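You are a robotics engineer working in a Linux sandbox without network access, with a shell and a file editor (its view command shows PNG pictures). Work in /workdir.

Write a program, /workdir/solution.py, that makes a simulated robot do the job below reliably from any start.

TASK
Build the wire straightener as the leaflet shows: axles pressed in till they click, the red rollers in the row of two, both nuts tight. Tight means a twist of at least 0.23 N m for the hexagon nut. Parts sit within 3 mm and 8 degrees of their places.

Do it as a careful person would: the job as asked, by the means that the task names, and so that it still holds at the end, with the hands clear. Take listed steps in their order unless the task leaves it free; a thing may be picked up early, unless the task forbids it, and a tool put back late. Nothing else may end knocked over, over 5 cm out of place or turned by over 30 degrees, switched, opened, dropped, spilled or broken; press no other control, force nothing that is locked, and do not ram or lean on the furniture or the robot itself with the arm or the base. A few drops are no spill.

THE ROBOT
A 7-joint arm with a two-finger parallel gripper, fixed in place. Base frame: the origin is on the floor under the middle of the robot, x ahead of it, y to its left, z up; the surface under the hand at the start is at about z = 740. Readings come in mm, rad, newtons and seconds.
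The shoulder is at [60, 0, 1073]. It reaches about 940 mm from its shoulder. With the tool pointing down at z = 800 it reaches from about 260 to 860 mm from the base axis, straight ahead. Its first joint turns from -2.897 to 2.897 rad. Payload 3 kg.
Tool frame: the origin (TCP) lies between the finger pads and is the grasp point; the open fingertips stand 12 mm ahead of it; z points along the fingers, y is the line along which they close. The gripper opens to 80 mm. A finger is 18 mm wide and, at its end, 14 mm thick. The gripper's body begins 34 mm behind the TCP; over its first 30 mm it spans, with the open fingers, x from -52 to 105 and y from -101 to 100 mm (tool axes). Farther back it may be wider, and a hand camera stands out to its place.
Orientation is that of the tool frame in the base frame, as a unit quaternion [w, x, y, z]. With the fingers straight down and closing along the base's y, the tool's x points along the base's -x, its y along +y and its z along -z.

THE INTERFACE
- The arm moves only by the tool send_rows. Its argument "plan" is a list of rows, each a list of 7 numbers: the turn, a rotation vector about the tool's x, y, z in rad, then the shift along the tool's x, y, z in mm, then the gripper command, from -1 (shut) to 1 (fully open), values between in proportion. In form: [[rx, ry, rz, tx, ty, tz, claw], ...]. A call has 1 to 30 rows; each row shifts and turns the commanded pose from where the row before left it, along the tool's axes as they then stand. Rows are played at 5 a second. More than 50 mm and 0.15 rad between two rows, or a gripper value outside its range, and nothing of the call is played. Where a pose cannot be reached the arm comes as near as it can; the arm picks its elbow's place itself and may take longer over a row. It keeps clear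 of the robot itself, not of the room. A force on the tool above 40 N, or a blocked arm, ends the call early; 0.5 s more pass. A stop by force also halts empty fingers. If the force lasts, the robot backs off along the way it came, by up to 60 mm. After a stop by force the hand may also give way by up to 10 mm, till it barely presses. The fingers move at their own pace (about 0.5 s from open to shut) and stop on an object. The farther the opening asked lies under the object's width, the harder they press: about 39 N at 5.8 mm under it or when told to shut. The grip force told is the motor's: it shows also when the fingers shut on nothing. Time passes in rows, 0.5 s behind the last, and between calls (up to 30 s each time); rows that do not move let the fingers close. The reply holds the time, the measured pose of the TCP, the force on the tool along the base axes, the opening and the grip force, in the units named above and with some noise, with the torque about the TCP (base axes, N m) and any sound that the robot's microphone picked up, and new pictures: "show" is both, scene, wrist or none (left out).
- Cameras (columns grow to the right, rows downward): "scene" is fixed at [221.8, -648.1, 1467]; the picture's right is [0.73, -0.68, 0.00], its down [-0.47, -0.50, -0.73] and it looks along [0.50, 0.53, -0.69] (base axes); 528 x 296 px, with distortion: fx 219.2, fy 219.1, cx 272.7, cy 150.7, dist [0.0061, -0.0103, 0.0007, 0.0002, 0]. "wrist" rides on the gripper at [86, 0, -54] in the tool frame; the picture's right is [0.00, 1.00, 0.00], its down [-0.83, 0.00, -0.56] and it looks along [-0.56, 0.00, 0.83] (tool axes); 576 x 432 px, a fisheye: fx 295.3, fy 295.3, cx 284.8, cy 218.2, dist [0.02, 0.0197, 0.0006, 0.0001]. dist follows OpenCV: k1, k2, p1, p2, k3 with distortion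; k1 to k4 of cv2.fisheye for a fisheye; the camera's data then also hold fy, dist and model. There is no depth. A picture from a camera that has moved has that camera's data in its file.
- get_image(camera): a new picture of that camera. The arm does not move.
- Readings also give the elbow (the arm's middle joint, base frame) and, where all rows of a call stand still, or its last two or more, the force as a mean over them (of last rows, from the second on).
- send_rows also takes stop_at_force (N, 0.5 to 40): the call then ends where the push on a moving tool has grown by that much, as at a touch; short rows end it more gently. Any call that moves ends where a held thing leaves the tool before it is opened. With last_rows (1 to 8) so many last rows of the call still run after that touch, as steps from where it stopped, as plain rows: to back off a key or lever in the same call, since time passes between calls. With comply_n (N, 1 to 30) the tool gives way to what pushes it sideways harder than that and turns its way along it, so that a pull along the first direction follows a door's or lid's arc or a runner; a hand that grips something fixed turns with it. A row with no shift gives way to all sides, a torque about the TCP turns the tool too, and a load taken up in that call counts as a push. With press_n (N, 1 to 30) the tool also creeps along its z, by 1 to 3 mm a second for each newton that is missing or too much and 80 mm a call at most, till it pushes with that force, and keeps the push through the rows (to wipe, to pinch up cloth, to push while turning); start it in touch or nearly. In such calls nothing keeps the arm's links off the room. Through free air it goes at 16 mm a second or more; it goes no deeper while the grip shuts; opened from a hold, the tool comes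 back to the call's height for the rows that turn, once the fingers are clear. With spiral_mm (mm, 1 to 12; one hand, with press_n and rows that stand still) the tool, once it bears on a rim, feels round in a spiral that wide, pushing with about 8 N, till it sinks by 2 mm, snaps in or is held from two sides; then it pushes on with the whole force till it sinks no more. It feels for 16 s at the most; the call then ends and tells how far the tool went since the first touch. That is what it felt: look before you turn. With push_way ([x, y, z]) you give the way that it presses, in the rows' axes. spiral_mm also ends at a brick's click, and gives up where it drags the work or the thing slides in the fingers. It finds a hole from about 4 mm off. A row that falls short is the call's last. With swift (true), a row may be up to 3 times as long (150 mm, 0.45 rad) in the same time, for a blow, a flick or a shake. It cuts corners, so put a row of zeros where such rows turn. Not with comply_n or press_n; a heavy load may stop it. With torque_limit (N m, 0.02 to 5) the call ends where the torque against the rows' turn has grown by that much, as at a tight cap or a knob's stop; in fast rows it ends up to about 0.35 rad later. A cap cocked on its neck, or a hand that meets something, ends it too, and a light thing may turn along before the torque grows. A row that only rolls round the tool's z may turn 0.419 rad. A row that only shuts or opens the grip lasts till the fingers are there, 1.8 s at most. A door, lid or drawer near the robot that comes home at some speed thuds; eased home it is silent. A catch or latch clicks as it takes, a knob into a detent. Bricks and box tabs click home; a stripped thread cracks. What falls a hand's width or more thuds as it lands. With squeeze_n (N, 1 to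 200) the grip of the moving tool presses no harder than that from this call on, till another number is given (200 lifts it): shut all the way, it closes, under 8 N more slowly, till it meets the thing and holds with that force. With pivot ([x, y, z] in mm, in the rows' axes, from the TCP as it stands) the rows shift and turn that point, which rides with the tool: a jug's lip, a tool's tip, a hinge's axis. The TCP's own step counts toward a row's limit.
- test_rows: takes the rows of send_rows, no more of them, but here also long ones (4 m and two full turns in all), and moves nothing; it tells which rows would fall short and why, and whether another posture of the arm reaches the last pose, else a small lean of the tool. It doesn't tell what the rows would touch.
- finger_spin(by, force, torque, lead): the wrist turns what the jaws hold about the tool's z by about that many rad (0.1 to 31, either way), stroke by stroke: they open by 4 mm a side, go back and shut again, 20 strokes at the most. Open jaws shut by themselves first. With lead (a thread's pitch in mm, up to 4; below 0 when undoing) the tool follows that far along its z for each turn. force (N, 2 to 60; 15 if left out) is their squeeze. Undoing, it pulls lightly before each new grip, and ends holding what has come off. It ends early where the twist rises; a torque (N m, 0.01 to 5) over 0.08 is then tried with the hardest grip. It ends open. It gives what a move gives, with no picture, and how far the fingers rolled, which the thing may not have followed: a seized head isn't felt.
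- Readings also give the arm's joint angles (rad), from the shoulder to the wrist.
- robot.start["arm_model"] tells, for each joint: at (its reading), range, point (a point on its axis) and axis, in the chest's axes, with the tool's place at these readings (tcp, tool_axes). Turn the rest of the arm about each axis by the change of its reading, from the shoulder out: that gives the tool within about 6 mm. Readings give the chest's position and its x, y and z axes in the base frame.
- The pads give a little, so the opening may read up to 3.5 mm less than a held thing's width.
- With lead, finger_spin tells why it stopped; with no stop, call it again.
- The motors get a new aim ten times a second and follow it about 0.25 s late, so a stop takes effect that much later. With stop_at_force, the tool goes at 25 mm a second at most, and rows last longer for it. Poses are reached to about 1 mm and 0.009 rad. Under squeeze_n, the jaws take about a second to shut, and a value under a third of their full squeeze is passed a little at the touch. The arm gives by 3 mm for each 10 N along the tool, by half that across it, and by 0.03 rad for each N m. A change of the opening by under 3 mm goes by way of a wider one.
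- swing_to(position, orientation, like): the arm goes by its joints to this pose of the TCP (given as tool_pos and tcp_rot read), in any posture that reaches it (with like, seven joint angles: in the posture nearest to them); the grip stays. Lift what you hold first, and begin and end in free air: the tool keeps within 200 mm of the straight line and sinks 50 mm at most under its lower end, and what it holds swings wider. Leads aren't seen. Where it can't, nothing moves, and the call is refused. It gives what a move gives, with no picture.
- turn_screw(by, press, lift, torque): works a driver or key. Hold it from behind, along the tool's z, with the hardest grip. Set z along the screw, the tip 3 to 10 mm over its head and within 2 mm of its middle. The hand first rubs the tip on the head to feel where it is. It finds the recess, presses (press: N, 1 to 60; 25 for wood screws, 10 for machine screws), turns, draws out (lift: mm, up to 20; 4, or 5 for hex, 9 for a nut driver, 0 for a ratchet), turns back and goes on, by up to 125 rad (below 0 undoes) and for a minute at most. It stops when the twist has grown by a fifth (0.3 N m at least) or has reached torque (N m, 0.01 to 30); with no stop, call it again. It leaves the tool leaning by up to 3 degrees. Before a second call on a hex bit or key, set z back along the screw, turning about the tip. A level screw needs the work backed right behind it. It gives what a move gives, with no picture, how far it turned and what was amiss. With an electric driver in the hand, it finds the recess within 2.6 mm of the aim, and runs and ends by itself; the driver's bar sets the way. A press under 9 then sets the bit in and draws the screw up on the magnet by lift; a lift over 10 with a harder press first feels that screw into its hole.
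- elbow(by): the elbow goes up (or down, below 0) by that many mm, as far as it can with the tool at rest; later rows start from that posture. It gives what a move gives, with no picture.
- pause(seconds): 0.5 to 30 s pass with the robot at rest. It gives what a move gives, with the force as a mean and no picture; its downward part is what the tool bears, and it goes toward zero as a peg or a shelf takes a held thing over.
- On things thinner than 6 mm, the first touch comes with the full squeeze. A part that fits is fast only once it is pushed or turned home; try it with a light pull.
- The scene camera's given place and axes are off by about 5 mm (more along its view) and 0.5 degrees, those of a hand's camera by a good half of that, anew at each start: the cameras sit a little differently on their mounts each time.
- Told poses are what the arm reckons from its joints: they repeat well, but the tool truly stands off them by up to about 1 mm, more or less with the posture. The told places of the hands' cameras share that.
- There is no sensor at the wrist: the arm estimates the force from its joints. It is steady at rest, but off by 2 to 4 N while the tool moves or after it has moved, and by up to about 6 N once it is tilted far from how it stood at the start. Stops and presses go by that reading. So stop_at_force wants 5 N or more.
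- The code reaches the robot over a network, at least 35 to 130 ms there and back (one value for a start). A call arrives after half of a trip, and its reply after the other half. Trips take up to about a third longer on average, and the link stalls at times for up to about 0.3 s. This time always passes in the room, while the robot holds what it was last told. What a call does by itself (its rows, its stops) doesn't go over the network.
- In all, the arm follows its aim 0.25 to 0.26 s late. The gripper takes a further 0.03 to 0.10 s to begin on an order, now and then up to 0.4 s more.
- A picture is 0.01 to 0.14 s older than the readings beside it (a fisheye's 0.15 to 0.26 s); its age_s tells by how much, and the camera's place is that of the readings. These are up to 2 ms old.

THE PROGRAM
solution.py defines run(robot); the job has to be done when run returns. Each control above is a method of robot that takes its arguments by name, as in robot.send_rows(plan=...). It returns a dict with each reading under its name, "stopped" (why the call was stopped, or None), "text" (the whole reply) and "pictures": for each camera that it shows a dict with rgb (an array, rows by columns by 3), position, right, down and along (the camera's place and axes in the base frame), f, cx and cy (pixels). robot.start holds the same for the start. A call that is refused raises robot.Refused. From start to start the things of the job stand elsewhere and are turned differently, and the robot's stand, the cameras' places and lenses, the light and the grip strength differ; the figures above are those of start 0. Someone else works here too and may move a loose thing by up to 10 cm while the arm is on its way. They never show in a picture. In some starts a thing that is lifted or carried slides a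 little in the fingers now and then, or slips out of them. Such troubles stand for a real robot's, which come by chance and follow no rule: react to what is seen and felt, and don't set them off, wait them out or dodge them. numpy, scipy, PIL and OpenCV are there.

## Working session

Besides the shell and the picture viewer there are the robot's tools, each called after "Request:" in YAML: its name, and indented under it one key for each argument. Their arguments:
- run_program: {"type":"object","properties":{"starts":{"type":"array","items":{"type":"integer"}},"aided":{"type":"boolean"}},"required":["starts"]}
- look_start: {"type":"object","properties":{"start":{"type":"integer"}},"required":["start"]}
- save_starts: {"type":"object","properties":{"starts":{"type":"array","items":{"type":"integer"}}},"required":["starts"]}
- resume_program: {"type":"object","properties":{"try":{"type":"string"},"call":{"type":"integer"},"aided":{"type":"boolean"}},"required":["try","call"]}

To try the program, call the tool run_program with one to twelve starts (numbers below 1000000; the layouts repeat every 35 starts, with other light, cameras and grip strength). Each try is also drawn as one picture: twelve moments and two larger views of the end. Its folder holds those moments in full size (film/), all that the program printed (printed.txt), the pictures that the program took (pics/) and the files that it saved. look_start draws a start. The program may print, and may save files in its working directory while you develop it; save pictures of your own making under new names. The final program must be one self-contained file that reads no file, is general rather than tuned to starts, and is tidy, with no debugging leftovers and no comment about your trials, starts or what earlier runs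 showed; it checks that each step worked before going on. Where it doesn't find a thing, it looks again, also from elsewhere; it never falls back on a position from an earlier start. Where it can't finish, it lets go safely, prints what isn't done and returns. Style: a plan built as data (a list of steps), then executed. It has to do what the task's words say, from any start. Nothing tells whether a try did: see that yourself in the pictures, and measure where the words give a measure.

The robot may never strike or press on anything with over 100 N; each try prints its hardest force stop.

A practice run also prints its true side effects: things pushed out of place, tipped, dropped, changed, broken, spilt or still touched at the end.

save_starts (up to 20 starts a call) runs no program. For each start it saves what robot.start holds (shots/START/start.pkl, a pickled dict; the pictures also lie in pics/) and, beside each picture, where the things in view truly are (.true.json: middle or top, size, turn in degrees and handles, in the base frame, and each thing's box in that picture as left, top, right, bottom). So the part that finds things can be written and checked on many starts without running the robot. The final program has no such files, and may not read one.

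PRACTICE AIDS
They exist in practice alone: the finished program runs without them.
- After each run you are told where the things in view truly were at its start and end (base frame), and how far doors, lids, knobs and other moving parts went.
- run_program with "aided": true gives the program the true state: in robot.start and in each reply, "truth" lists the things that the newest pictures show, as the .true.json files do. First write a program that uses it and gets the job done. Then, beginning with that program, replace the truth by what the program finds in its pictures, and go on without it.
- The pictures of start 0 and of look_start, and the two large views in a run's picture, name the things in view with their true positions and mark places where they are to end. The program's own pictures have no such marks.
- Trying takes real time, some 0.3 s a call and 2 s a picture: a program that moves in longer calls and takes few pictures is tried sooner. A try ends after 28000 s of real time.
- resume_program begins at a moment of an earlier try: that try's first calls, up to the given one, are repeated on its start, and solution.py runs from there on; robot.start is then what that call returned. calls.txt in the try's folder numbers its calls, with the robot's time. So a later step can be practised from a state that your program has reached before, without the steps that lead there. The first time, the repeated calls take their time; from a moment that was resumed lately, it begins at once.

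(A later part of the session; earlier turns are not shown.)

```bash
cd /workdir; cat src/35_find.py src/40_scene.py src/45_hand.py
```

```text
# Searching the bench

def ring(inner, outer, pitch):
    reach = int(outer / pitch) + 1
    r = np.hypot(*np.mgrid[-reach:reach + 1, -reach:reach + 1]) * pitch
    kernel = ramp(r, outer + pitch / 2, outer - pitch / 2) * ramp(r, inner - pitch, inner)
    return (kernel / kernel.sum()).astype(np.float32)


class Map:
    """Several views laid over each other as seen from above; they agree at a surface's true height."""

    def __init__(self, views, centre, reach, pitch=2.0):
        self.views, self.pitch = views, pitch
        self.size = 4 * int(np.ceil(reach / pitch / 2))
        self.corner = np.array(centre[:2], float) - pitch * (self.size - 1) / 2
        self._cache = {}

    def place(self, row, column):
        return self.corner + self.pitch * np.stack([column, row], -1)

    @property
    def places(self):
        return self.place(*np.mgrid[:self.size, :self.size])

    def layers(self, name, z):
        """Each view's material at height z, and its weight: nearer views count for more."""
        ticks = np.arange(self.size // 4) * 4 + 1.5
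        xy = self.place(*np.meshgrid(ticks, ticks, indexing="ij"))
        points = np.dstack([xy, np.full(xy.shape[:2], z)])
        for view in self.views:
            distance = np.linalg.norm(points - view.p, axis=-1)
            weight = ((view.p[2] - z) / distance) ** 2 * (300 / distance) ** 3
            coarse = np.dstack([view.project(points), weight]).astype(np.float32)
            fine = cv2.resize(coarse, (self.size, self.size))
            yield read(view.material(name), fine[..., :2]), read(view.open, fine[..., :2]) * fine[..., 2]

    def share(self, name, z):
        if (name, z) not in self._cache:
            total, weights = 0.0, 1e-4
            for layer, weight in self.layers(name, z):
                total, weights = total + layer * weight, weights + weight
            self._cache[name, z] = total / weights
        return self._cache[name, z]

    def likeness(self, kind, foot):
        """How well a standing part of the kind would explain the views, at every place."""
        score = 1.0
        for height, inner, outer, name, *limits in kind.marks:
            kernel = ring(inner, outer, self.pitch)
            score = score * ramp(cv2.filter2D(self.share(name, foot + height), -1, kernel), *limits)
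        return cv2.GaussianBlur(score, (0, 0), 1.5 / self.pitch)

    def peaks(self, score, spacing, least):
        """The places of the score's peaks, with their scores, best first."""
        highest = ndimage.maximum_filter(score, int(spacing / self.pitch) + 1)
        rows, columns = np.nonzero((score >= highest) & (score > least))
        found = []
        for k in np.argsort(-score[rows, columns]):
            place = Frame(*self.place(rows[k], columns[k]))
            if all(apart(place, other) > spacing for other, _ in found):
                found.append((place, float(score[rows[k], columns[k]])))
        return found

    def match(self, share, pattern, reach, yaws, where):
        """The frame in which the share is most inside and least outside the pattern, and the score."""
        cells = int(reach / self.pitch)
        offsets = np.dstack(np.mgrid[-cells:cells + 1, -cells:cells + 1][::-1]) * self.pitch
        best = None, -np.inf
        for yaw in yaws:
            inside, outside = pattern(*Frame(0, 0, yaw).local(offsets).transpose(2, 0, 1))
            kernel = (inside / inside.sum() - outside / outside.sum()).astype(np.float32)
            score = cv2.filter2D(share, -1, kernel, borderType=cv2.BORDER_CONSTANT) * where
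            at = np.unravel_index(score.argmax(), score.shape)
            if score[at] > best[1]:
                best = Frame(*self.place(*at), yaw), float(score[at])
        return best

    def slab(self, share, size, where=True, rim=24):
        """The frame of the rectangle that best covers the share, and the score."""
        def pattern(u, v):
            out = np.maximum(np.abs(u) - size[0] / 2, np.abs(v) - size[1] / 2)
            return out < 0, (out > 0) & (out < rim)

        return self.match(share, pattern, np.hypot(*size) / 2 + 1.5 * rim, np.arange(0, np.pi, 10 / size[0]), where)

    def fallen(self, kind, floor, where):
        """The likeliest part of the kind that lies on its side on that floor, and the score."""
        z = floor + kind.radius
        share = (self.share(kind.colour, z) + self.share("foreign", z)) / 2
        place, score = self.slab(share, (kind.height, 2 * kind.radius), where, 12)
        return Part.lying(kind, place, floor), score

    def leaflet(self, away, where):
        """The middle of the leaflet's foot, turned away from the robot."""
        def pattern(u, v):
            paper = (u > 0) & (np.abs(v) < 210)
            return paper & (u < 90), ~paper & (np.abs(u - 10) < 40) & (np.abs(v) < 245)

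        return self.match(self.share("steel", TABLE), pattern, 260, away + np.arange(-0.8, 0.8, 0.04), where)

    def cells(self, mask):
        return self.place(*np.nonzero(mask))

    def disc(self, diameter):
        return cv2.getStructuringElement(cv2.MORPH_ELLIPSE, (int(diameter / self.pitch) | 1,) * 2)

    def bench(self):
        """The mask of the bench that lies round the map's middle."""
        top = (self.share("bench", TABLE) > 0.7).astype(np.uint8)
        labels, _ = ndimage.label(cv2.morphologyEx(top, cv2.MORPH_OPEN, self.disc(14)))
        inner = labels[self.size // 3:-self.size // 3, self.size // 3:-self.size // 3]
        ours = labels == np.bincount(inner[inner > 0], minlength=1).argmax()
        hull = cv2.convexHull(cv2.findNonZero(ours.astype(np.uint8)))
        return cv2.fillConvexPoly(np.zeros_like(top), hull, 1) > 0
class Scene:
    """What stands where: the bed with what is fitted, the loose parts, and the things to keep off."""

    def __init__(self):
        self.bed = None
        self.done = []
        self.loose = []
        self.doubted = []
        self.fixtures = np.zeros((0, 3))
        self.room = np.zeros((0, 2))

    def wanted(self, kind):
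        return sum(step.kind is kind for step in PLAN[len(self.done):])

    def seated(self, step):
        return Part.standing(step.kind, self.bed.shifted(step.seat), step.kind.seat)

    def assembly(self, steps):
        return [self.seated(step) for step in [*(Step(STUD, stud) for stud in STUDS), *steps]]

    def cloud(self, loose, steps=None):
        """Points on everything that the hand could touch, with these parts loose and these fitted."""
        parts = loose + self.assembly(self.done if steps is None else steps)
        bed = pillars(self.bed.world(grid(BED_SIZE), 0), BED_TOP)
        return np.vstack([self.fixtures, bed, *(part.points for part in parts)])

    def in_doubt(self, part):
        return sum(other.kind is part.kind and other.upright == part.upright
                   and apart(other.middle, part.middle) < 10 for other in self.doubted)

    def missing(self, kind):
        return self.wanted(kind) - sum(part.kind is kind and not self.in_doubt(part) for part in self.loose)

    def follow_bed(self, views, spans=(5, 3, 2)):
        """Corrects the bed's place; False unless the views show it about where it was."""
        views = [view.without(self.assembly(self.done) + self.loose) for view in views]
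        bed, support = fit_bed(views, self.bed, HOLES[len(self.done):], spans)
        if support > 0.4:
            self.bed = bed
        return support > 0.4

    def find_bed(self, views):
        if not self.follow_bed(views):
            ground = Map(views, self.bed, 320, 4.0)
            close = np.linalg.norm(ground.places - self.bed[:2], axis=-1) < 140
            bed, _ = ground.slab(ground.share("blue", BED_TOP), BED_SIZE, close)
            self.bed = bed._replace(yaw=self.bed.yaw + wrap(bed.yaw - self.bed.yaw, np.pi))
            self.follow_bed(views, (12, 8, 4, 2))

    def read(self, views):
        """Finds the bed, the loose parts and the things round them in views of the whole bench."""
        earlier, self.loose = self.loose, []
        self.find_bed(views)
        ground = Map(views, self.bed, 784)
        bench = ground.bench()
        on_bed = self.bed.covers(BED_SIZE + 8, ground.places)
        area, on_rack = self._note_large_things(views, bench & ~on_bed, ground.places)
        for kind in (*ROUND, NUT):
            self._note_standing(ground, kind, TABLE + 4 * (kind is AXLE), area)
        for kind in (*ROUND, NUT):
            if self.missing(kind) > 0:
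                self._note_strays(views, kind, [(TABLE, area & ~on_rack), (BED_TOP, on_bed), (RACK_TOP, on_rack)])
        for part in earlier:
            if self.missing(part.kind) > 0 and all(apart(part.middle, other.middle) > 12 for other in self.loose):
                self.loose.append(part)
        self._note_clutter(self._rest_of(views), bench, area & ~on_rack)

    def _rest_of(self, views):
        """A map of what the views show beside the known parts."""
        known = self.assembly(self.done) + [part for part in self.loose if not self.in_doubt(part)]
        return Map([view.without(known) for view in views], self.bed, 784)

    def _note_large_things(self, views, area, places):
        """Notes the leaflet, the plate and the rack; returns the area left over and that of the rack."""
        rough = Map(views, self.bed, 784, 4.0)
        self.fixtures = np.zeros((0, 3))
        leaflet, score = rough.leaflet(azimuth(self.bed), area[::2, ::2])
        if score > 0.5:
            sheet = np.dstack(np.mgrid[0:160:8, -220:221:10]).reshape(-1, 2)
            self.fixtures = pillars(leaflet.world(sheet, 0), TABLE + 12 + np.minimum(1.8 * sheet[:, 0], 258))
            area = area & ~leaflet.shifted([200, 0]).covers([404, 430], places)
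        plate, score = rough.slab(rough.share("steel", TABLE + 6), PLATE_SIZE, area[::2, ::2])
        if score > 0.5 and self.wanted(PLATE):
            self.loose.append(Part.standing(PLATE, plate, TABLE))
            area = area & ~plate.covers(PLATE_SIZE + 10, places)
        rack, score = rough.slab(rough.share("rack", RACK_TOP), RACK_SIZE, area[::2, ::2])
        if score < 0.3:
            return area, np.zeros_like(area)
        self.fixtures = np.vstack([self.fixtures, pillars(rack.world(grid(RACK_SIZE), 0), RACK_TOP)])
        return area, rack.covers(RACK_SIZE + 12, places)

    def _free(self, ground, area):
        """The area less the places of the loose parts."""
        taken = np.zeros(area.shape, np.uint8)
        for part in self.loose:
            if not self.in_doubt(part):
                cells = ((part.points[:, :2] - ground.corner) / ground.pitch).round().astype(np.int32)
                cv2.fillConvexPoly(taken, cv2.convexHull(cells), 1)
        return area & (cv2.dilate(taken, ground.disc(16)) == 0)

    def _note_standing(self, ground, kind, floor, area):
        if self.missing(kind) > 0:
            score = ground.likeness(kind, floor) * self._free(ground, area)
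            for place, _ in ground.peaks(score, 2 * kind.radius + 8, 0.5):
                if self.missing(kind) > 0:
                    self.loose.append(Part.standing(kind, place, floor))

    def _note_strays(self, views, kind, floors):
        """Looks for parts that have fallen over, or that stand on something."""
        ground = self._rest_of(views)
        for floor, area in floors[1:]:
            self._note_standing(ground, kind, floor, area)
        tried = np.zeros_like(floors[0][1])
        while kind in ROUND and self.missing(kind) > 0:
            part, score = max((ground.fallen(kind, floor, self._free(ground, area) & ~tried)
                               for floor, area in floors), key=lambda found: found[1])
            if score < 0.3:
                break
            self.loose.append(part)
            tried |= part.place.covers([kind.height + 20, 2 * kind.radius + 20], ground.places)

    def _note_clutter(self, ground, bench, area):
        """Cartons count as high, all else that is not bare bench as low."""
        sparse = np.zeros_like(area)
        sparse[::4, ::4] = True
        lids = (ground.share("carton", TABLE + 85) > 0.5) & (np.linalg.norm(ground.places, axis=-1) > 500)
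        lids = cv2.morphologyEx(lids.astype(np.uint8), cv2.MORPH_OPEN, ground.disc(44))
        high = (cv2.dilate(lids, ground.disc(16)) > 0) & (ground.share("bench", TABLE) < 0.5)
        inner = cv2.erode(self._free(ground, area).astype(np.uint8), ground.disc(10)) > 0
        low = (ground.share("foreign", TABLE) > 0.65) & inner & ~high
        self.fixtures = np.vstack([self.fixtures, pillars(ground.cells(high & sparse), TABLE + 95),
                                   pillars(ground.cells(low)[::4], TABLE + 35)])
        self.room = ground.cells((cv2.erode(bench.astype(np.uint8), ground.disc(140)) > 0) & sparse)
# Planning grasps

LEANS = (0.0, 0.2, -0.2, 0.4, -0.4, 0.6, -0.6)
Option = namedtuple("Option", "cost pose opening hold", defaults=[None])


def hand_boxes(opening):
    """The hand as boxes that run back along the tool: x from, x to, |y| from, |y| to, z of the front."""
    pad = opening / 2
    return np.array([[-9.3, 9.3, pad, pad + 15, 12], [-10.5, 10.5, pad, pad + 20, -6],
                     [-11, 11, pad, pad + 27, -22], [-23, 23, 0, 102, -35], [-33, 33, 0, 102, -60],
                     [-53, 0, 0, 18, -47], [75, 115, 0, 16, -50], [0, 115, 0, 25, -85],
                     [-55, 55, 0, 95, -112], [-75, 75, 0, 100, -200]])


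def wrist_ball(pose):
    """The middle and the radius of the arm's wrist, which stands off the tool's axis towards the base."""
    along = pose.R[:, 2]
    back = pose.p - 207 * along
    inwards = heading(azimuth(SHOULDER - back))
    inwards = inwards - along * (inwards @ along)
    return back + 88 * inwards / np.linalg.norm(inwards), 75


def clearance(pose, opening, cloud):
    """The least gap between the hand and the points."""
    x, y, z = ((cloud - pose.p) @ pose.R).T
    boxes = hand_boxes(opening)[:, :, None]
    dx = np.maximum(np.maximum(boxes[:, 0] - x, x - boxes[:, 1]), 0)
    dy = np.maximum(np.maximum(boxes[:, 2] - np.abs(y), np.abs(y) - boxes[:, 3]), 0)
    dz = np.maximum(z - boxes[:, 4], 0)
    middle, radius = wrist_ball(pose)
    return min(np.sqrt((dx ** 2 + dy ** 2 + dz ** 2).min(initial=1e4)),
               np.linalg.norm(cloud - middle, axis=1).min(initial=1e3) - radius)


def lowest(pose):
    """The height of the hand's lowest corner; all but the fingers get a margin."""
    boxes = hand_boxes(0)
    heights = boxes[:, :2] * pose.R[2, 0] + boxes[:, 4:] * pose.R[2, 2]
    heights[3:] -= 3
    return pose.p[2] + heights.min()


def near(cloud, place, reach=330):
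    return cloud[np.linalg.norm(cloud[:, :2] - np.array(place[:2]), axis=1) < reach]


def strain(pose):
    """How awkward the pose is for the arm: stretched, cramped or twisted."""
    back = pose.p - 210 * pose.R[:, 2]
    reach = apart(back, SHOULDER)
    twist = pose.yaw - azimuth(back - SHOULDER)
    middle, radius = wrist_ball(pose)
    if not (255 < reach < 810 and -2.5 < twist < 4.0 and middle[2] - radius > TABLE + 15):
        return np.inf
    stretched = max(reach - 780 + 35 * abs(pose.lean), 0) + max(305 - reach, 0)
    return 0.6 * stretched + 1.5 * abs(twist) + 12 * max(-1.7 - twist, twist - 3.2, 0)


def ranked(options, cloud, least=2.5):
    """The handiest options that keep clear of the points, the best first."""
    options = [option._replace(cost=option.cost + strain(option.pose)) for option in options]
    options = sorted((option for option in options if np.isfinite(option.cost)), key=lambda option: option.cost)
    gaps = ((option, clearance(option.pose, option.opening, cloud)) for option in options)
    clear = (option._replace(cost=option.cost + 120 / min(gap, 18)) for option, gap in gaps if gap > least)
    return sorted(islice(clear, 40), key=lambda option: option.cost)


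def yaws_round(place, offset=0.0, period=np.pi / 12):
    """The tool's yaws, a period apart, over the wrist's whole range at that place."""
    first = azimuth(place) - 3.0
    return np.arange(first + (offset - first) % period, first + 7.5, period)


class Hold:
    """A part in the fingers, in the tool's frame."""

    def __init__(self, part, p, R):
        self.kind = part.kind
        self.part = Part(part.kind, (part.foot - p) @ R, R.T @ part.R)
        lengthwise = self.kind is PLATE and abs(self.part.R[1, 0]) > 0.7
        self.width = HANDLE_SIZE[0] if lengthwise else 2.0 * self.kind.radius
        self.slant = float(np.arctan2(self.part.axis[0], -self.part.axis[2]))

    def at(self, p, R):
        """The part as it is with the tool at that place."""
        return Part(self.kind, p + R @ self.part.foot, R @ self.part.R)

    def pose(self, foot, yaw):
        """The tool's pose that stands the part upright on that point."""
        pose = Pose(foot, yaw, self.slant)
        return pose.shifted(-pose.R @ self.part.foot)

    def resting(self, spot, yaw):
        """The tool's pose that sets the part on the bench: upright if it can, else on its side."""
        lean = self.slant
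        if not self.stands:
            lean -= np.sign(self.slant) * (np.pi / 2 + self.kind.flange / self.kind.height)
        pose = Pose(np.zeros(3), yaw, lean)
        part = self.at(pose.p, pose.R)
        return pose.shifted(at_height(spot - part.middle[:2], TABLE - min(part.floor, lowest(pose))))

    @property
    def straight(self):
        return abs(self.slant) < (0.15 if self.kind in ROUND else 0.08)

    @property
    def stands(self):
        return abs(self.slant) < 1.15 and lowest(self.pose(np.zeros(3), 0.0)) > -0.5

    @property
    def overlap(self):
        """The length over which the pads bear on a round part."""
        x, _, z = self.part.world(np.arange(1, self.kind.height - 1)[:, None] * UP).T
        return np.count_nonzero((np.abs(x) < 9) & (z > -9) & (z < 12))


def grasps(part):
    """The options for taking a part; those cost more after which it has to be taken anew."""
    kind, place, floor = part.kind, part.place, part.floor
    if part.upright:
        period = {PLATE: np.pi / 2, NUT: np.pi / 3}.get(kind, np.pi / 12)
        depths = [(kind.grip, 0), (4, 12)] if kind in ROUND else [(kind.grip, 0)]
        ways = product([part], [place.yaw], depths, [0.0] if kind is PLATE else LEANS)
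    else:
        period = 2 * np.pi
        shares = [(0.28, 0), (0.2, 4), (0.1, 15), (0.5, 0)] + [(0.72, 10)] * (kind.flange > 0)
        ways = product([part] if kind.flange else [part, part.reversed()], [place.yaw, place.yaw + np.pi],
                       [(share * kind.height, cost) for share, cost in shares], np.arange(-0.5, 1.06, 0.125))
    for held, yaw, (depth, cost), lean in ways:
        pose = Pose(held.foot + held.axis * (kind.height - depth), yaw, lean)
        pose = pose.shifted(max(floor + 0.8 - lowest(pose), 0) * UP)
        hold = Hold(held, pose.p, pose.R)
        if kind in ROUND and (hold.overlap < 9 or clearance(pose, hold.width + 18, held.points) < 2):
            continue
        cost += 100 * abs(lean) if part.upright else 30 * abs(lean) + 100 * (not hold.stands)
        for turned in yaws_round(place, yaw, period):
            turned = pose._replace(yaw=turned)
            hold = Hold(held, turned.p, turned.R)
            yield Option(cost, turned, hold.width + 18, hold)
            if kind in ROUND:
                yield Option(cost + 25, turned, hold.width + 8, hold)
```

```bash
cd /workdir; cat src/50_arm.py src/60_build.py
```

```text
# Moving

class Setback(Exception):
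    """A step went wrong, but may work at another try."""


class Arm:
    """Moves the tool along arcs round the base, and keeps track of its aim and of what it holds."""

    def __init__(self, robot):
        self.robot = robot
        self.mount = np.zeros(6)
        self.claw = 1.0
        self.yaw = 0.0
        self.hold = None
        self.clicked = False
        self._read(robot.start)
        self._adopt()

    def _read(self, reply):
        self.reply = reply
        w, x, y, z = reply["tcp_rot"]
        self.p = np.array(reply["tool_pos"], float)
        self.R = Rotation.from_quat([x, y, z, w]).as_matrix()
        self.yaw += wrap(azimuth(self.R[:, 1]) - np.pi / 2 - self.yaw)
        self.opening = reply["opening"]
        self.clicked |= "snap" in reply["text"]

    def _adopt(self):
        """Takes the measured pose for the commanded one."""
        self.aim = Pose(self.p, self.yaw, float(np.arctan2(self.R[2, 0], -self.R[2, 2])))
        self._aim_R = self.R

    def _send(self, rows, way=(), **options):
        """Plays the rows, which lead through the poses of the way; True if no stop came in between."""
        try:
            self._read(self.robot.send_rows(plan=rows, **options))
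        except self.robot.Refused as refusal:
            raise Setback(f"a move was refused: {refusal}")
        end, stopped = way[-1] if way else self.aim, self.reply["stopped"]
        if way:
            reached = min(way, key=self._gap).yaw if stopped else end.yaw
            self.yaw = reached + wrap(self.yaw - reached)
        if stopped or "press_n" in options or self._gap(end) > 8:
            self._adopt()
        elif way:
            error = Rotation.from_matrix(end.R.T @ self.R).as_rotvec()
            self.aim = end.shifted(0.25 * (self.p - end.p))
            self._aim_R = end.R @ Rotation.from_rotvec(0.25 * error).as_matrix()
        if self.hold and self.opening < self.hold.width - 6:
            name = self.hold.kind.name
            self.release(80)
            raise Setback(f"the {name} slipped out of the fingers")
        return not stopped

    def _gap(self, pose):
        return np.linalg.norm(pose.p - self.p) + 100 * np.linalg.norm(pose.R - self.R)

    def path(self, poses, step=45.0, turn=0.13):
        """The poses on the way through these, at most a step and a turn apart."""
        def polar(pose):
            return np.array([np.hypot(*pose.p[:2]), azimuth(pose.p), pose.p[2], pose.yaw, pose.lean])

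        way = []
        for start, end in zip([self.aim, *poses], poses):
            a, b = polar(start), polar(end)
            d = b - a
            length = np.linalg.norm([d[0], d[1] * max(a[0], b[0]), d[2]])
            count = int(max(length / step, np.hypot(d[3], d[4]) / turn)) + 1
            way += [Pose(heading(az) * r + z * UP, yaw, lean)
                    for r, az, z, yaw, lean in np.linspace(a, b, count + 1)[1:]]
        return way

    def _rows(self, way):
        rows, p, R = [], self.aim.p, self._aim_R
        for pose in way:
            spin = Rotation.from_matrix(R.T @ pose.R).as_rotvec()
            rows.append([*spin.tolist(), *(R.T @ (pose.p - p)).tolist(), self.claw])
            p, R = pose.p, pose.R
        return rows

    def reaches(self, *poses):
        try:
            reply = self.robot.test_rows(plan=self._rows(self.path(poses, 150, 0.45)))
        except self.robot.Refused:
            return False
        return "would fall short" not in reply

    def move(self, *poses, step=45.0, turn=0.13, **options):
        """Goes through the poses; True if no stop came in between."""
        way = self.path(poses, step, turn)
        return all(self._send(self._rows(way[k:k + 30]), way[k:k + 30], **options) for k in range(0, len(way), 30))

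    def go(self, *poses, **options):
        if not self.move(*poses, **options):
            raise Setback(self.reply["stopped"])

    def roll(self, angle):
        """Turns the upright tool about its own axis, anticlockwise as seen from above."""
        count = int(abs(angle) / 0.4) + 1
        way = [self.aim._replace(yaw=self.aim.yaw + angle * (k + 1) / count) for k in range(count)]
        if not self._send([[0.0, 0.0, -angle / count, 0.0, 0.0, 0.0, self.claw]] * count, way):
            raise Setback(self.reply["stopped"])

    def _rest(self, rows=1, **options):
        self._send([[0.0] * 6 + [self.claw]] * rows, **options)

    def grip(self, opening):
        self.claw = float(np.clip(opening / 40 - 1, -1, 1))
        self._rest()

    def release(self, opening):
        self.hold = None
        self.grip(opening)

    def press(self, force, **options):
        """Pushes straight down with that force."""
        self._rest(6, press_n=force, push_way=(-UP @ self.R).tolist(), **options)

    def look(self):
        self._rest(show="wrist")
        return View(self.reply["pictures"]["wrist"], self.p, self.R, self.opening, self.mount)

    @property
    def held(self):
        return self.hold.at(self.p, self.R)
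# Building

HOVER, HIGH = 900.0, 1045.0
CALM = 22.0


def eye(az, radius, lean):
    """The pose that puts the camera high over the bench at that bearing and distance."""
    pose = Pose(heading(az) * radius + 1130 * UP, az, lean)
    pose = pose.shifted(-pose.R @ [86, 0, -54])
    return pose.shifted(-heading(az) * max(apart(pose.p - 210 * pose.R[:, 2], SHOULDER) - 715, 0))


class Builder:
    def __init__(self, robot):
        self.arm = Arm(robot)
        self.scene = Scene()
        self.surveys = 0

    @property
    def cruise(self):
        """The height at which the hand, and what it holds, pass over the parts and the studs."""
        hold = self.arm.hold
        if not hold:
            return 920.0
        return STUD_TOP + 22 + (hold.part.foot[2] if hold.straight else 85)

    @property
    def pace(self):
        return CALM if self.arm.hold else 45.0

    def rise(self, z):
        if self.arm.p[2] < z - 2:
            self.arm.go(self.arm.aim.at(z), step=min(self.pace, 30))

    def travel(self, pose):
        """Over the parts to the pose, drawing the hand in where something tall is in the way."""
        arm = self.arm
        self.rise(self.cruise)
        way = [pose.at(max(self.cruise, pose.p[2]))]
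        tall = self.scene.fixtures[self.scene.fixtures[:, 2] > STUD_TOP]
        gaps = [clearance(on, 80, tall) for on in [arm.aim, *arm.path(way)]]
        if min(gaps) < min(30, gaps[0] - 3, gaps[-1] - 3):
            radius = min(np.hypot(*arm.p[:2]), np.hypot(*pose.p[:2]), 520)
            way[:0] = [end._replace(p=heading(azimuth(end.p)) * radius + end.p[2] * UP) for end in (arm.aim, way[0])]
        arm.go(*way, pose, step=self.pace)

    def look(self, pose):
        self.travel(pose)
        return self.arm.look()

    def choose(self, options):
        """The first of the options whose pose the arm can reach from above."""
        for option in options[:24]:
            if self.arm.reaches(option.pose.at(max(self.cruise, option.pose.p[2])), option.pose):
                return option
        return None

    def spot_bed(self):
        """The bed's rough place, seen from the nearest bearing or else from others."""
        self.rise(HIGH)
        for az in sorted(np.arange(-1.5, 1.6, 0.75), key=lambda az: abs(az - azimuth(self.arm.p))):
            ground = Map([self.look(eye(az, 540, 0.45))], heading(az) * 540, 330, 4.0)
            bed, score = ground.slab(ground.share("blue", BED_TOP), BED_SIZE)
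            if score > 0.7:
                return bed
        raise Setback("the bed is not to be seen")

    def prepare(self):
        """Finds the bed, corrects the camera's mount on it, and surveys the bench."""
        bed = self.spot_bed()
        az, over = azimuth(bed), at_height(bed, 950)
        self.travel(Pose(at_height(bed, HIGH), az))
        poses = [Pose(over, az), Pose(over, az + 1.5), Pose(over + heading(az) * 50, az, 0.5),
                 Pose(over - heading(az) * 90 - 20 * UP, az, -0.2), Pose(over, az - 1.5)]
        values, support = calibrate([self.look(pose) for pose in poses], bed)
        if support < 0.65:
            raise Setback("the views of the bed disagree")
        self.scene.bed, self.arm.mount = Frame(*values[:3]), values[3:]
        self.survey()

    def survey(self):
        """Looks over the whole bench, each time from somewhat different places."""
        shift = (0, 1, -1)[self.surveys % 3]
        self.surveys += 1
        az = azimuth(self.scene.bed) + 0.12 * shift
        self.rise(self.cruise)
        self.arm.grip(80)
        inner = 440 + 40 * shift
        poses = [eye(az + by, inner, 0.5) for by in (0, -0.4, -0.8)]
        poses += [eye(az + by, 660, 0.3) for by in (-0.7, -0.35, 0, 0.35, 0.7)]
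        poses += [eye(az + by, inner, 0.5) for by in (0.8, 0.4)]
        self.scene.read([self.look(pose) for pose in poses])

    def ways_to_take(self, part, others):
        cloud = near(self.scene.cloud([other for other in others if other is not part]), part.middle)
        return ranked(grasps(part), cloud[cloud[:, 2] > part.floor + 1])

    def plan_grasp(self, parts):
        """A part and the way to take it: fallen parts come first, then those that are easiest."""
        scene = self.scene
        plans = [(part, options) for part in parts for options in [self.ways_to_take(part, scene.loose)] if options]
        for part, options in sorted(plans, key=lambda plan: (scene.in_doubt(plan[0]), plan[0].upright, plan[1][0].cost)):
            option = self.choose(options)
            if option:
                return part, option
        return None

    def plan_clearing(self, parts):
        """A standing part that keeps the hand from one of these, and the way to take it."""
        movable = [part for part in self.scene.loose if part.upright and part.kind in ROUND]
        for part in parts:
            def blockers(option):
                return [other for other in movable
                        if other is not part and clearance(option.pose, option.opening, other.points) < 5]

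            options = self.ways_to_take(part, [other for other in self.scene.loose if other not in movable])
            option = self.choose(sorted(options, key=lambda option: option.cost + 60 * len(blockers(option))))
            plan = option and self.plan_grasp(blockers(option))
            if plan:
                return plan
        return None

    def inspect(self, part, grasp):
        """Looks at the part from two sides, and notes exactly where it is."""
        above = grasp._replace(lean=float(np.clip(grasp.lean, -0.5, 0.3)))
        distance = (max(HOVER, grasp.p[2] + 90) - grasp.p[2]) / np.cos(above.lean)
        above = above.shifted(-distance * above.R[:, 2])
        asides = [above.shifted(30 * UP + side * above.R[:, 1]) for side in (50, -50)]
        aside = max(asides, key=lambda pose: min(clearance(pose, 80, self.scene.fixtures), 30)
                    - 0.01 * apart(pose.p, self.arm.p))
        views = [self.look(aside)]
        self.arm.go(above)
        views.append(self.arm.look())
        found, support = (fit_standing if part.upright else fit_lying)(views, part)
        if support < 0.45:
            self.scene.doubted.append(part)
            self.scene.loose.remove(part)
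            raise Setback(f"the {part.kind.name} is not where it seemed to be")
        part.foot, part.R = found.foot, found.R

    def pick(self, kind):
        """Closes the fingers on a part of the kind, or on one that is in its way."""
        arm = self.arm
        parts = [part for part in self.scene.loose if part.kind is kind]
        if not parts:
            raise Setback(f"no {kind.name} is to be seen")
        plan = self.plan_grasp(parts) or self.plan_clearing(parts)
        if plan:
            self.inspect(plan[0], plan[1].pose)
            plan = self.plan_grasp([plan[0]])
        if not plan:
            raise Setback(f"no {kind.name} is within reach")
        part, (_, grasp, opening, hold) = plan
        arm.grip(opening)
        above = grasp.shifted((max(part.points[:, 2].max() + 14 - lowest(grasp), 0)) * UP)
        if abs(grasp.yaw - arm.yaw) + abs(grasp.lean - arm.aim.lean) > 0.3 or apart(grasp.p, arm.p) > 15:
            self.travel(grasp.at(self.cruise))
        arm.go(grasp.at(max(arm.p[2], above.p[2])), above, step=CALM)
        arm.move(grasp, step=10, stop_at_force=9)
        if arm.p[2] > grasp.p[2] + 2.5:
            raise Setback(f"the hand met something on its way to the {part.kind.name}")
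        arm.grip(0)
        if abs(arm.opening - hold.width + 0.3) > 2.2:
            arm.grip(opening)
            raise Setback(f"the fingers did not close on the {part.kind.name}")
        hold.part.foot += (grasp.p - arm.p) @ grasp.R * [1, 0, 1]
        arm.hold = hold
        self.scene.loose.remove(part)

    def follow_hold(self, view):
        """Corrects how the part sits in the fingers."""
        arm = self.arm
        if arm.hold.kind is not NUT:
            found, support = fit_held(view, arm.held)
            if support > 0.4:
                arm.hold = Hold(found, arm.p, arm.R)

    def plan_parking(self):
        """A free spot for the held part, from which it is easy to take again, and the pose for it."""
        hold, scene = self.arm.hold, self.scene
        cloud = scene.cloud(scene.loose, PLAN)
        things = cKDTree(cloud[:, :2])
        reach = np.linalg.norm(scene.room - SHOULDER[:2], axis=1)
        worth = np.minimum(things.query(scene.room)[0], 125) - 0.04 * np.linalg.norm(scene.room - self.arm.p[:2], axis=1)
        worth -= np.maximum(np.abs(reach - 550) - 150, 0)
        for spot in scene.room[np.argsort(-worth)[:900:30]]:
            around, options = near(cloud, spot), []
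            for yaw in yaws_round(spot, 0, np.pi / 6):
                pose = hold.resting(spot, yaw)
                part = hold.at(pose.p, pose.R)
                if things.query(part.points[:, :2])[0].min() > 15:
                    again = [Option(0, pose, 0)] if part.upright else ranked(grasps(part), around)
                    options += [Option(option.cost, pose, hold.width + 14) for option in again[:1]]
            option = self.choose(ranked(options, around)[:4])
            if option:
                return spot, option.pose
        raise Setback(f"there is no room to put the {hold.kind.name} down")

    def park(self):
        """Puts the held part down on the bench."""
        arm = self.arm
        self.rise(self.cruise)
        spot, pose = self.plan_parking()
        self.follow_hold(self.look(pose.at(self.cruise)))
        pose = arm.hold.resting(spot, pose.yaw)
        arm.go(pose.at(self.cruise), pose.shifted(15 * UP), step=CALM)
        arm.move(pose.shifted(-5 * UP), step=3, stop_at_force=6)
        part = arm.held
        arm.release(arm.hold.width + 16)
        self.scene.loose.append((Part.standing if part.upright else Part.lying)(part.kind, part.place, TABLE))
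        self.rise(self.cruise)

    def seat_options(self, step, period=np.pi / 12):
        """The poses in which the hand can hold the part on its seat."""
        hold, target = self.arm.hold, self.scene.seated(step)
        offset = 0.0
        if hold.kind is PLATE:
            pose = hold.pose(target.foot, 0.0)
            offset, period = target.place.yaw - hold.at(pose.p, pose.R).place.yaw, 2 * np.pi
        options = [Option(0, hold.pose(target.foot, yaw), hold.width + 12) for yaw in yaws_round(target.foot, offset, period)]
        cloud = near(self.scene.cloud(self.scene.loose), target.foot)
        beside = np.linalg.norm(cloud[:, :2] - target.foot[:2], axis=1) > 13
        return ranked(options, cloud[beside & (cloud[:, 2] > target.floor + 1)], least=0.5)

    def line_up(self, step):
        """Brings the part over its seat and looks at both; returns the tool's pose on the seat."""
        arm, kind = self.arm, step.kind
        option = self.choose(self.seat_options(step))
        if not option:
            raise Setback(f"the hand cannot bring the {kind.name} to its seat")
        view = self.look(option.pose.at(self.cruise))
        self.follow_hold(view)
        if not self.scene.follow_bed([view.without([arm.held])]):
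            raise Setback("the bed is no longer where it was")
        if not arm.hold.straight:
            raise Setback(f"the {kind.name} has turned in the fingers")
        seat = min((option.pose for option in self.seat_options(step)),
                   key=lambda pose: abs(pose.yaw - option.pose.yaw), default=option.pose)
        arm.go(seat.at(self.cruise), step=CALM)
        arm.go(seat.shifted((kind.mouth + 5 - kind.seat) * UP), step=CALM)
        return seat

    def lower(self, end):
        """Lowers the part to the pose by feel, seeking the way in if it stops short; True if it got there."""
        arm = self.arm
        for _ in range(3):
            arm.move(end._replace(p=at_height(arm.aim.p, end.p[2] - 2.5)), step=5, stop_at_force=8)
            if arm.p[2] < end.p[2] + 3:
                return True
            before = arm.p[2]
            arm.press(8, spiral_mm=5)
            if arm.p[2] > before - 2:
                break
        return arm.p[2] < end.p[2] + 3

    def press_home(self):
        """Presses an axle in till it clicks; without a click, a light pull has to show that it is fast."""
        arm = self.arm
        for force in (22, 30):
            arm.press(force)
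            if arm.clicked:
                return True
        arm.press(2)
        return not arm.move(arm.aim.shifted(6 * UP), step=1, stop_at_force=6)

    def mount(self, step):
        arm, kind = self.arm, step.kind
        for _ in range(3):
            seat = self.line_up(step)
            arm.clicked = False
            if not self.lower(seat.shifted(12.5 * (kind is NUT) * UP)):
                continue
            if kind is NUT:
                self.screw_down(step, seat)
                return
            if kind is not AXLE:
                arm.press(10)
            if self.press_home() if kind is AXLE else abs(arm.p[2] - seat.p[2]) < 3:
                arm.release(arm.hold.width + 12)
                return
        raise Setback(f"the {kind.name} did not go home")

    def screw_down(self, step, seat):
        """Turns the nut on, stroke by stroke, till its corners force the hardest grip open."""
        arm = self.arm
        sixth, flats = np.pi / 3, arm.opening
        clear = [option.pose.yaw for option in self.seat_options(step)]
        first = last = arm.aim.yaw
        for way in (1, -1) * 5:
            yaw = (first if way > 0 else last) + way * sixth
            if (first - last < 4.5 * sixth and min(abs(yaw - other) for other in clear) < 0.1
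                    and arm.reaches(arm.aim._replace(yaw=yaw))):
                first, last = max(first, yaw), min(last, yaw)
        stroke, turned, forced = max(first - last, sixth), 0.0, 0
        while forced < 2:
            if turned > 80:
                raise Setback("the nut does not get tight")
            arm.release(28)
            arm.roll(first - arm.aim.yaw)
            arm.grip(0)
            arm.go(arm.aim.at(max(seat.p[2], seat.p[2] + 11.5 - (turned + stroke) * PITCH / (2 * np.pi))))
            openings = []
            for angle in (stroke - sixth / 2, sixth / 2):
                arm.roll(-angle)
                openings.append(arm.opening)
            turned += stroke
            forced = forced + 1 if max(openings) > flats + 0.8 else 0
        arm.release(28)

    def carry_out(self, step):
        """Takes a part, if need be setting it or others down on the way, and fits it."""
        for _ in range(8):
            self.pick(step.kind)
            if self.arm.hold.kind is step.kind and self.arm.hold.straight:
                self.mount(step)
                self.scene.done.append(step)
                return
            self.park()
        raise Setback(f"no good hold was found on the {step.kind.name}")

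    def recover(self):
        if self.arm.hold:
            self.park()
        if self.scene.bed:
            self.survey()

    def attempt(self, action, tries=8):
        """Does the action, taking stock anew after each setback."""
        for count in range(tries):
            try:
                if count:
                    self.recover()
                return action()
            except Setback as setback:
                print(f"Setback: {setback}")
        raise Setback("too many setbacks")

    def withdraw(self):
        """Puts down what the hand still holds, and takes the hand clear."""
        try:
            if self.arm.hold:
                self.park()
            self.rise(self.cruise)
            self.travel(eye(azimuth(self.arm.p), 440, 0.5))
        except Setback as setback:
            print(f"The hand could not withdraw: {setback}")


def run(robot):
    builder = Builder(robot)
    try:
        builder.attempt(builder.prepare, tries=3)
        for step in PLAN:
            builder.attempt(partial(builder.carry_out, step))
    except Setback:
        print("Not done:", ", ".join(step.kind.name for step in PLAN[len(builder.scene.done):]))
    builder.withdraw()
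```

```bash
cd /workdir; cat dev/hook.py dev/off.py; cat tmp/t9.py tmp/t13.py tmp/t15.py tmp/lg.py tmp/seats.py
```

```text
# ---- dev hook
import sys as _sys, pickle as _pk, time as _time
_L = open('log.txt', 'w'); _LOOKS = []; _N = [0]
def _log(*a):
    print(*a, file=_L, flush=True)
def _f(x):
    if isinstance(x, Pose): return f'Pose({np.round(x.p,1).tolist()},{x.yaw:.2f},{x.lean:.2f})'
    if isinstance(x, Frame): return f'({x.x:.1f},{x.y:.1f},{np.degrees(x.yaw):.1f})'
    if isinstance(x, Part): return f'{x.kind.name}@{_f(x.place)}'
    if isinstance(x, Kind): return x.name
    if isinstance(x, View): return f'V{getattr(x,"n",0)}'
    if isinstance(x, Hold): return f'Hold({x.kind.name},{_f(x.foot)},{x.lean:.3f},{x.yaw:.3f})'
    if isinstance(x, (list, tuple)): return '[' + ' '.join(map(_f, x[:22])) + ']'
    if isinstance(x, np.ndarray): return str(np.round(x, 2).tolist()) if x.size < 12 else 'arr'
    if isinstance(x, float): return f'{x:.2f}'
    if callable(x) or isinstance(x, (Builder, Scene, Map, Arm)): return ''
    return str(x)[:60]
class _Spy:
    def __init__(s, r): s._r = r; s.start = r.start; s.Refused = r.Refused
    def __getattr__(s, name):
        def call(**k):
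            _N[0] += 1
            r = getattr(s._r, name)(**k)
            who = []; f = _sys._getframe(1)
            while f and len(who) < 3:
                if f.f_code.co_name not in ('w', 'move', '_rest', 'go'): who.append(f.f_code.co_name)
                f = f.f_back
            s.who = '<'.join(who)
            if name == 'test_rows':
                if 'would fall short' in r: _log(f'  #{_N[0]} test', r['text'][:110])
                return r
            t = [l for l in r['text'].split('\n') if not l.startswith(('joint', 'elbow', 'chest', 'tcp_rot', 'stops so', 'time_s', 'tool_pos', 'wrist_force', 'moment', 'opening', 'finger_force', 'picture', 'mean force'))]
            o = {a: b for a, b in k.items() if a not in ('plan', 'show')}
            _log(f'  #{_N[0]} t{r.get("time_s")} {s.who} n{len(k.get("plan",[]))} {o or ""} p{_f(np.array(r["tool_pos"]))} F{_f(np.array(r["wrist_force"]))} Mz{r["moment"][2]} o{r["opening"]}', ' ; '.join(t)[:260])
            return r
        return call
def _spy(owner, name, after=None):
    get = (lambda: owner[name]) if isinstance(owner, dict) else (lambda: getattr(owner, name))
    old = get()
    def w(*a, **k):
        r = old(*a, **k)
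        _log(name, _f(a), '->', _f(r), after(*a) if after else '')
        return r
    if isinstance(owner, dict): owner[name] = w
    else: setattr(owner, name, w)
_old_look = Arm.look
def _look(self, *a):
    v = _old_look(self, *a); v.n = _N[0]
    b = _B[0]
    _LOOKS.append(dict(n=v.n, who=self.robot.who, p=v.tool_p, R=v.tool_R, opening=v.opening, mount=self.mount, bed=b.scene.bed and tuple(b.scene.bed), done=len(b.scene.done),
                       hold=b.hold and dict(vars(b.hold), kind=b.hold.kind.name), loose=[(q.kind.name, *q.place, q.foot) for q in b.scene.loose]))
    _pk.dump(_LOOKS, open('looks.pkl', 'wb'))
    return v
Arm.look = _look
_B = [None]
_old_init = Builder.__init__
def _init(self, robot): _B[0] = self; _old_init(self, _Spy(robot))
Builder.__init__ = _init
for _n in ('fit_part', 'calibrate', 'fit_held', 'fit_lying', 'fit_seat'):
    if _n in globals(): _spy(globals(), _n)
for _n in ('plan_grasp', 'seat_pose', 'spot_bed', 'park', 'carry_out'):
    if hasattr(Builder, _n): _spy(Builder, _n)
_spy(Builder, 'pick', lambda s, *a: _f(s.hold))
_spy(Builder, 'check_bed', lambda s, *a: _f(s.scene.bed))
_spy(Scene, 'read', lambda s, *a: _f(s.loose) + _f(s.rack))
_spy(Map, 'peaks'); _spy(Map, 'match')
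_old_sb = Setback.__init__
def _sb(self, *a): _log('SETBACK', *a); _old_sb(self, *a)
Setback.__init__ = _sb
import glob, json, sys, os, time, pickle
import numpy as np, cv2
_src=''.join(open(f).read()+'\n\n' for f in sorted(glob.glob('/workdir/src/*.py')))
open('/workdir/tmp/_all.py','w').write(_src)
exec(compile(_src,'/workdir/tmp/_all.py','exec'),globals())
np.set_printoptions(precision=2,suppress=True,linewidth=160)
CAM_R=np.array([[0,1,0],[-.829,0,-.559],[-.559,0,.829]]).T
def load(f,mount=np.zeros(6),opening=80):
    d=json.load(open(f[:-4]+'.json')); d['rgb']=cv2.imread(f)[...,::-1].copy()
    R=np.array([d['right'],d['down'],d['along']]).T@CAM_R.T
    v=View(d,np.array(d['position'])-R@[86,0,-54],R,opening,mount); v.name=f
    return v
def views_of(run,mount=np.zeros(6)):
    return [load(f,mount) for f in sorted(glob.glob(f'/workdir/runs/{run}/pics/*_wrist.png'))]
def truth(s):
    s%=35;T={}
    for c in ('scene','wrist'):
        for t in json.load(open(f'/workdir/shots/{s}/pics/000_{c}.true.json'))['things']: T[(t['name'],*t['centre'])]=t
    return list(T.values())
def save(name,ims,cols=2,scale=1):
    ims=[np.clip(i,0,255).astype(np.uint8) for i in ims]
    ims=[np.dstack([i]*3) if i.ndim==2 else i for i in ims]
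    h=max(i.shape[0] for i in ims);w=max(i.shape[1] for i in ims)
    ims=[cv2.copyMakeBorder(i,0,h-i.shape[0]+2,0,w-i.shape[1]+2,0) for i in ims]
    while len(ims)%cols: ims.append(ims[0]*0)
    im=np.vstack([np.hstack(ims[i:i+cols]) for i in range(0,len(ims),cols)])
    if scale!=1: im=cv2.resize(im,None,fx=scale,fy=scale,interpolation=cv2.INTER_CUBIC if scale>1 else cv2.INTER_AREA)
    cv2.imwrite(name,im[...,::-1])
KINDS={k.name:k for k in (AXLE,LINER,SPACER,RED,SILVER,PLATE,NUT)}
def looks(run):
    return {d['n']:d for d in pickle.load(open(f'/workdir/runs/{run}/looks.pkl','rb'))}
def V(run,n,L={}):
    if run not in L: L[run]=looks(run)
    d=L[run][n]; f=sorted(glob.glob(f'/workdir/runs/{run}/pics/*_wrist.png'),key=lambda s:int(os.path.basename(s).split('_')[0]))[1+list(L[run]).index(n)]
    j=json.load(open(f[:-4]+'.json')); j['rgb']=cv2.imread(f)[...,::-1].copy()
    m=d['mount'] if np.any(d['mount']) else list(L[run].values())[-1]['mount']
    v=View(j,d['p'],d['R'],d['opening'],m); v.d=d; v.n=n
    return v
def draw(view,outline=(),centre=None,half=60,sc=3,col=(0,255,0),label=None,gain=1.0):
    """crop round a 3D point (or whole picture), with outline dots"""
    if centre is None: o=np.zeros(2); size=(576,432)
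    else: o=np.round(view.project(np.array(centre,float)))-half; size=(2*half,2*half)
    A=np.array([[sc,0,(-o[0]+.5)*sc-.5],[0,sc,(-o[1]+.5)*sc-.5]])
    im=np.clip(cv2.warpAffine(view.rgb,A,(int(size[0]*sc),int(size[1]*sc)),flags=cv2.INTER_CUBIC)*gain,0,255).astype(np.uint8)
    for l,*_ in outline:
        for p in view.project(l): cv2.circle(im,tuple(np.round(A@[*p,1]).astype(int).tolist()),1 if sc>2 else 0,col,-1)
    cv2.putText(im,label or str(getattr(view,'n','')),(4,14),0,.5,(255,255,0))
    return im
exec(open('/workdir/dev/off.py').read())
M=pickle.load(open('tmp/mounts.pkl','rb'))
N={AXLE:'roller axle',LINER:'bronze liner',SPACER:'black spacer tube',RED:'red grooved roller',SILVER:'silver grooved roller',NUT:'',PLATE:'top plate'}
def show(sc,V):
    m=Map(V,sc.bed,780)
    tot=0;wt=1e-4
    for v in V: v.material=(lambda old,v: (lambda n: v.rgb[...,n] if n in (0,1,2) else old(n)))(v.material,v)
    im=np.ascontiguousarray(np.dstack([m.share(k,TABLE) for k in range(3)]).astype(np.uint8))
    px=lambda p:((np.array(p[:2])-m.corner)/2).astype(int)
    c=sc.cloud(sc.loose); c=c[np.argsort(c[:,2])]
    for p in c:
        x,y=px(p)
        if 0<=x<m.size and 0<=y<m.size: im[y,x]=(0,255,0) if p[2]<780 else (255,255,0) if p[2]<840 else (255,0,255)
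    for p in sc.loose: cv2.putText(im,p.kind.name[:3],tuple((px(p.place)+[6,0]).tolist()),0,.4,(255,255,255))
    return im
if __name__=='__main__':
  ims=[]
  for s in M:
    V=views_of(f'012_start{s}',M[s][3:])[-15:]
    t0=time.time()
    sc=Scene(); sc.bed=Frame(*M[s][:3]); sc.read(V)
    print(s,round(time.time()-t0,1),len(sc.loose),len(sc.fixtures),sc.rack is not None)
    out=[]
    for p in sc.loose:
        T=np.array([t['centre'][:2] for t in truth(s) if t['name']==N[p.kind]]+[[0,0]])
        W=sorted(V,key=lambda v:np.linalg.norm(v.p-at_height(p.place,p.top))+1e3*(v.sample(v.open,at_height(p.place,p.top)[None,None])[0,0]<1))[:2]
        f,sup=fit_part(W,p.kind,p.place,p.foot)
        out.append(f"{p.kind.name[:3]} {min(np.linalg.norm(T-f[:2],axis=1).min(),9):.1f}/{sup:.2f}")
    print('  ',' '.join(out))
    ims.append(show(sc,V))
  save('tmp/a.png',[ims[i] for i in (0,3,4,5)],2)
exec(open('/workdir/dev/off.py').read())
import re
for r in sys.argv[1:]:
  for l in open(f'runs/{r}/log.txt'):
    m=re.match(r'fit_part \[\[V(\d+) V(\d+)\] (.*) \((.*),(.*),(.*)\) (.*)\] -> \[\((.*),(.*),(.*)\) (.*)\]',l)
    if not m: continue
    vs=[V(r,int(m[1])),V(r,int(m[2]))]; k=KINDS[m[3]]; g=Frame(float(m[4]),float(m[5]),np.radians(float(m[6])))
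    t=time.time(); p,s=fit_part(vs,k,g,float(m[7]))
    print(f'{k.name[:6]} {m[11]}->{s:.2f} d{apart(p,(float(m[8]),float(m[9]))):.1f}',end=' | ')
  print()
exec(open('/workdir/dev/off.py').read())
def round_outline(kind, foot, axis, eye):
    out = eye - foot - axis * ((eye - foot) @ axis)
    distance = np.linalg.norm(out)
    out = out / distance
    across = np.cross(axis, out)
    def rim(height, radius, angles):
        return foot + height * axis + radius * (np.cos(angles)[:, None] * out + np.sin(angles)[:, None] * across)
    edge = np.arccos(min(kind.radius / distance, 0.9))
    heights = np.linspace(6, kind.height - 4, 14)[:, None]
    lines = [rim(0, kind.radius, np.array([side])) + heights * axis for side in (edge, -edge)]
    for height, radius, way in ((0.5, 16 if kind is LINER else kind.radius - 0.4, -1), (kind.height - 0.5, kind.radius - 0.4, 1)):
        facing = way * ((eye - foot) @ axis - height) > 0
        lines.append(rim(height, radius, np.linspace(-edge, edge, 16) + facing * np.pi))
        if kind.bore:
            lines.append(rim(height, kind.bore, np.linspace(0, 6.0, 16)) if facing else lines[-1])
    return [(line, ANY) for line in lines]
ims=[]
for r in sys.argv[1:]:
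  L=looks(r); out=[]
  for n,d in L.items():
    if d['hold'] and d['who'].startswith('look<_look<look') and d['hold']['kind'] not in('top plate','nut') and d['opening']>3:
        v=V(r,n); k=KINDS[d['hold']['kind']]; h=d['hold']; v.open=np.ones_like(v.open)
        def ol(x,view):
            R=Rotation.from_rotvec([0,x[1]-h['lean'],0]).as_matrix(); ax=R@[0,0,-1.]
            foot=Rotation.from_rotvec([0,x[1],0]).apply(h['foot'])-ax*x[0]+[x[3],x[2],0]
            return round_outline(k,view.tool_p+view.tool_R@foot,view.tool_R@ax,view.p)
        x,s=fit([v],ol,[0,0,0,0],[3,.02,.5,.1],(8,4,2))
        out.append(f'{k.name[:3]}{n}:{x[0]:+.1f},{x[1]*h["foot"][2]:+.1f},{x[2]:+.1f}/{s:.1f}')
        if len(ims)<12 and len(out)%3==1: ims.append(draw(v,ol(x,v),v.tool_p+v.tool_R@[0,0,20],125,1.7,gain=1.3))
  print(r,' '.join(out))
save('tmp/a.png',ims,4)
import sys,re
# lg.py run from to [filter]
run=sys.argv[1];a=int(sys.argv[2]);b=int(sys.argv[3]);pat=sys.argv[4] if len(sys.argv)>4 else None
n=0
for l in open(f'/workdir/runs/{run}/log.txt'):
    m=re.match(r'\s+#(\d+)',l)
    if m: n=int(m[1])
    if not a<=n<=b: continue
    if pat:
        if not re.search(pat,l): continue
    elif re.search(r'survey|^peaks|^match|look<_look|travel<|rise<(?!.*stopped)',l): continue
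    l=re.sub(r'<\w+<\w+','',l); l=l.replace("the commanded pose now lies on the row's line, as far along as the tool got",'').replace('; the commanded pose is now the measured one','').replace('stop_at_force','saf')
    l=re.sub(r'plan_grasp .* -> ','plan_grasp ',l)
    print(l.strip()[:210])
import sys,re
for r in sys.argv[1:]:
    out=[];seat=None
    for l in open(f'/workdir/runs/{r}/log.txt'):
        m=re.match(r'seat_pose \[ \[(.*) \[.*-> Pose\(\[(.*), (.*), (.*)\],',l)
        if m: seat=(m[1],*map(float,m.groups()[1:])); sp='';snap=''
        if seat and 'spiral' in l: sp='S'
        if seat and 'snap' in l: snap='!'
        m=re.match(r"\s+#(\d+).*press<mount.*'press_n': (10|22)} p\[(.*?), (.*?), (.*?)\] F",l)
        if m: out.append(f'{seat[0][:3]}#{m[1]}:{float(m[5])-seat[3]:+.1f}{sp}{snap}')
    print(r,' '.join(out))
```

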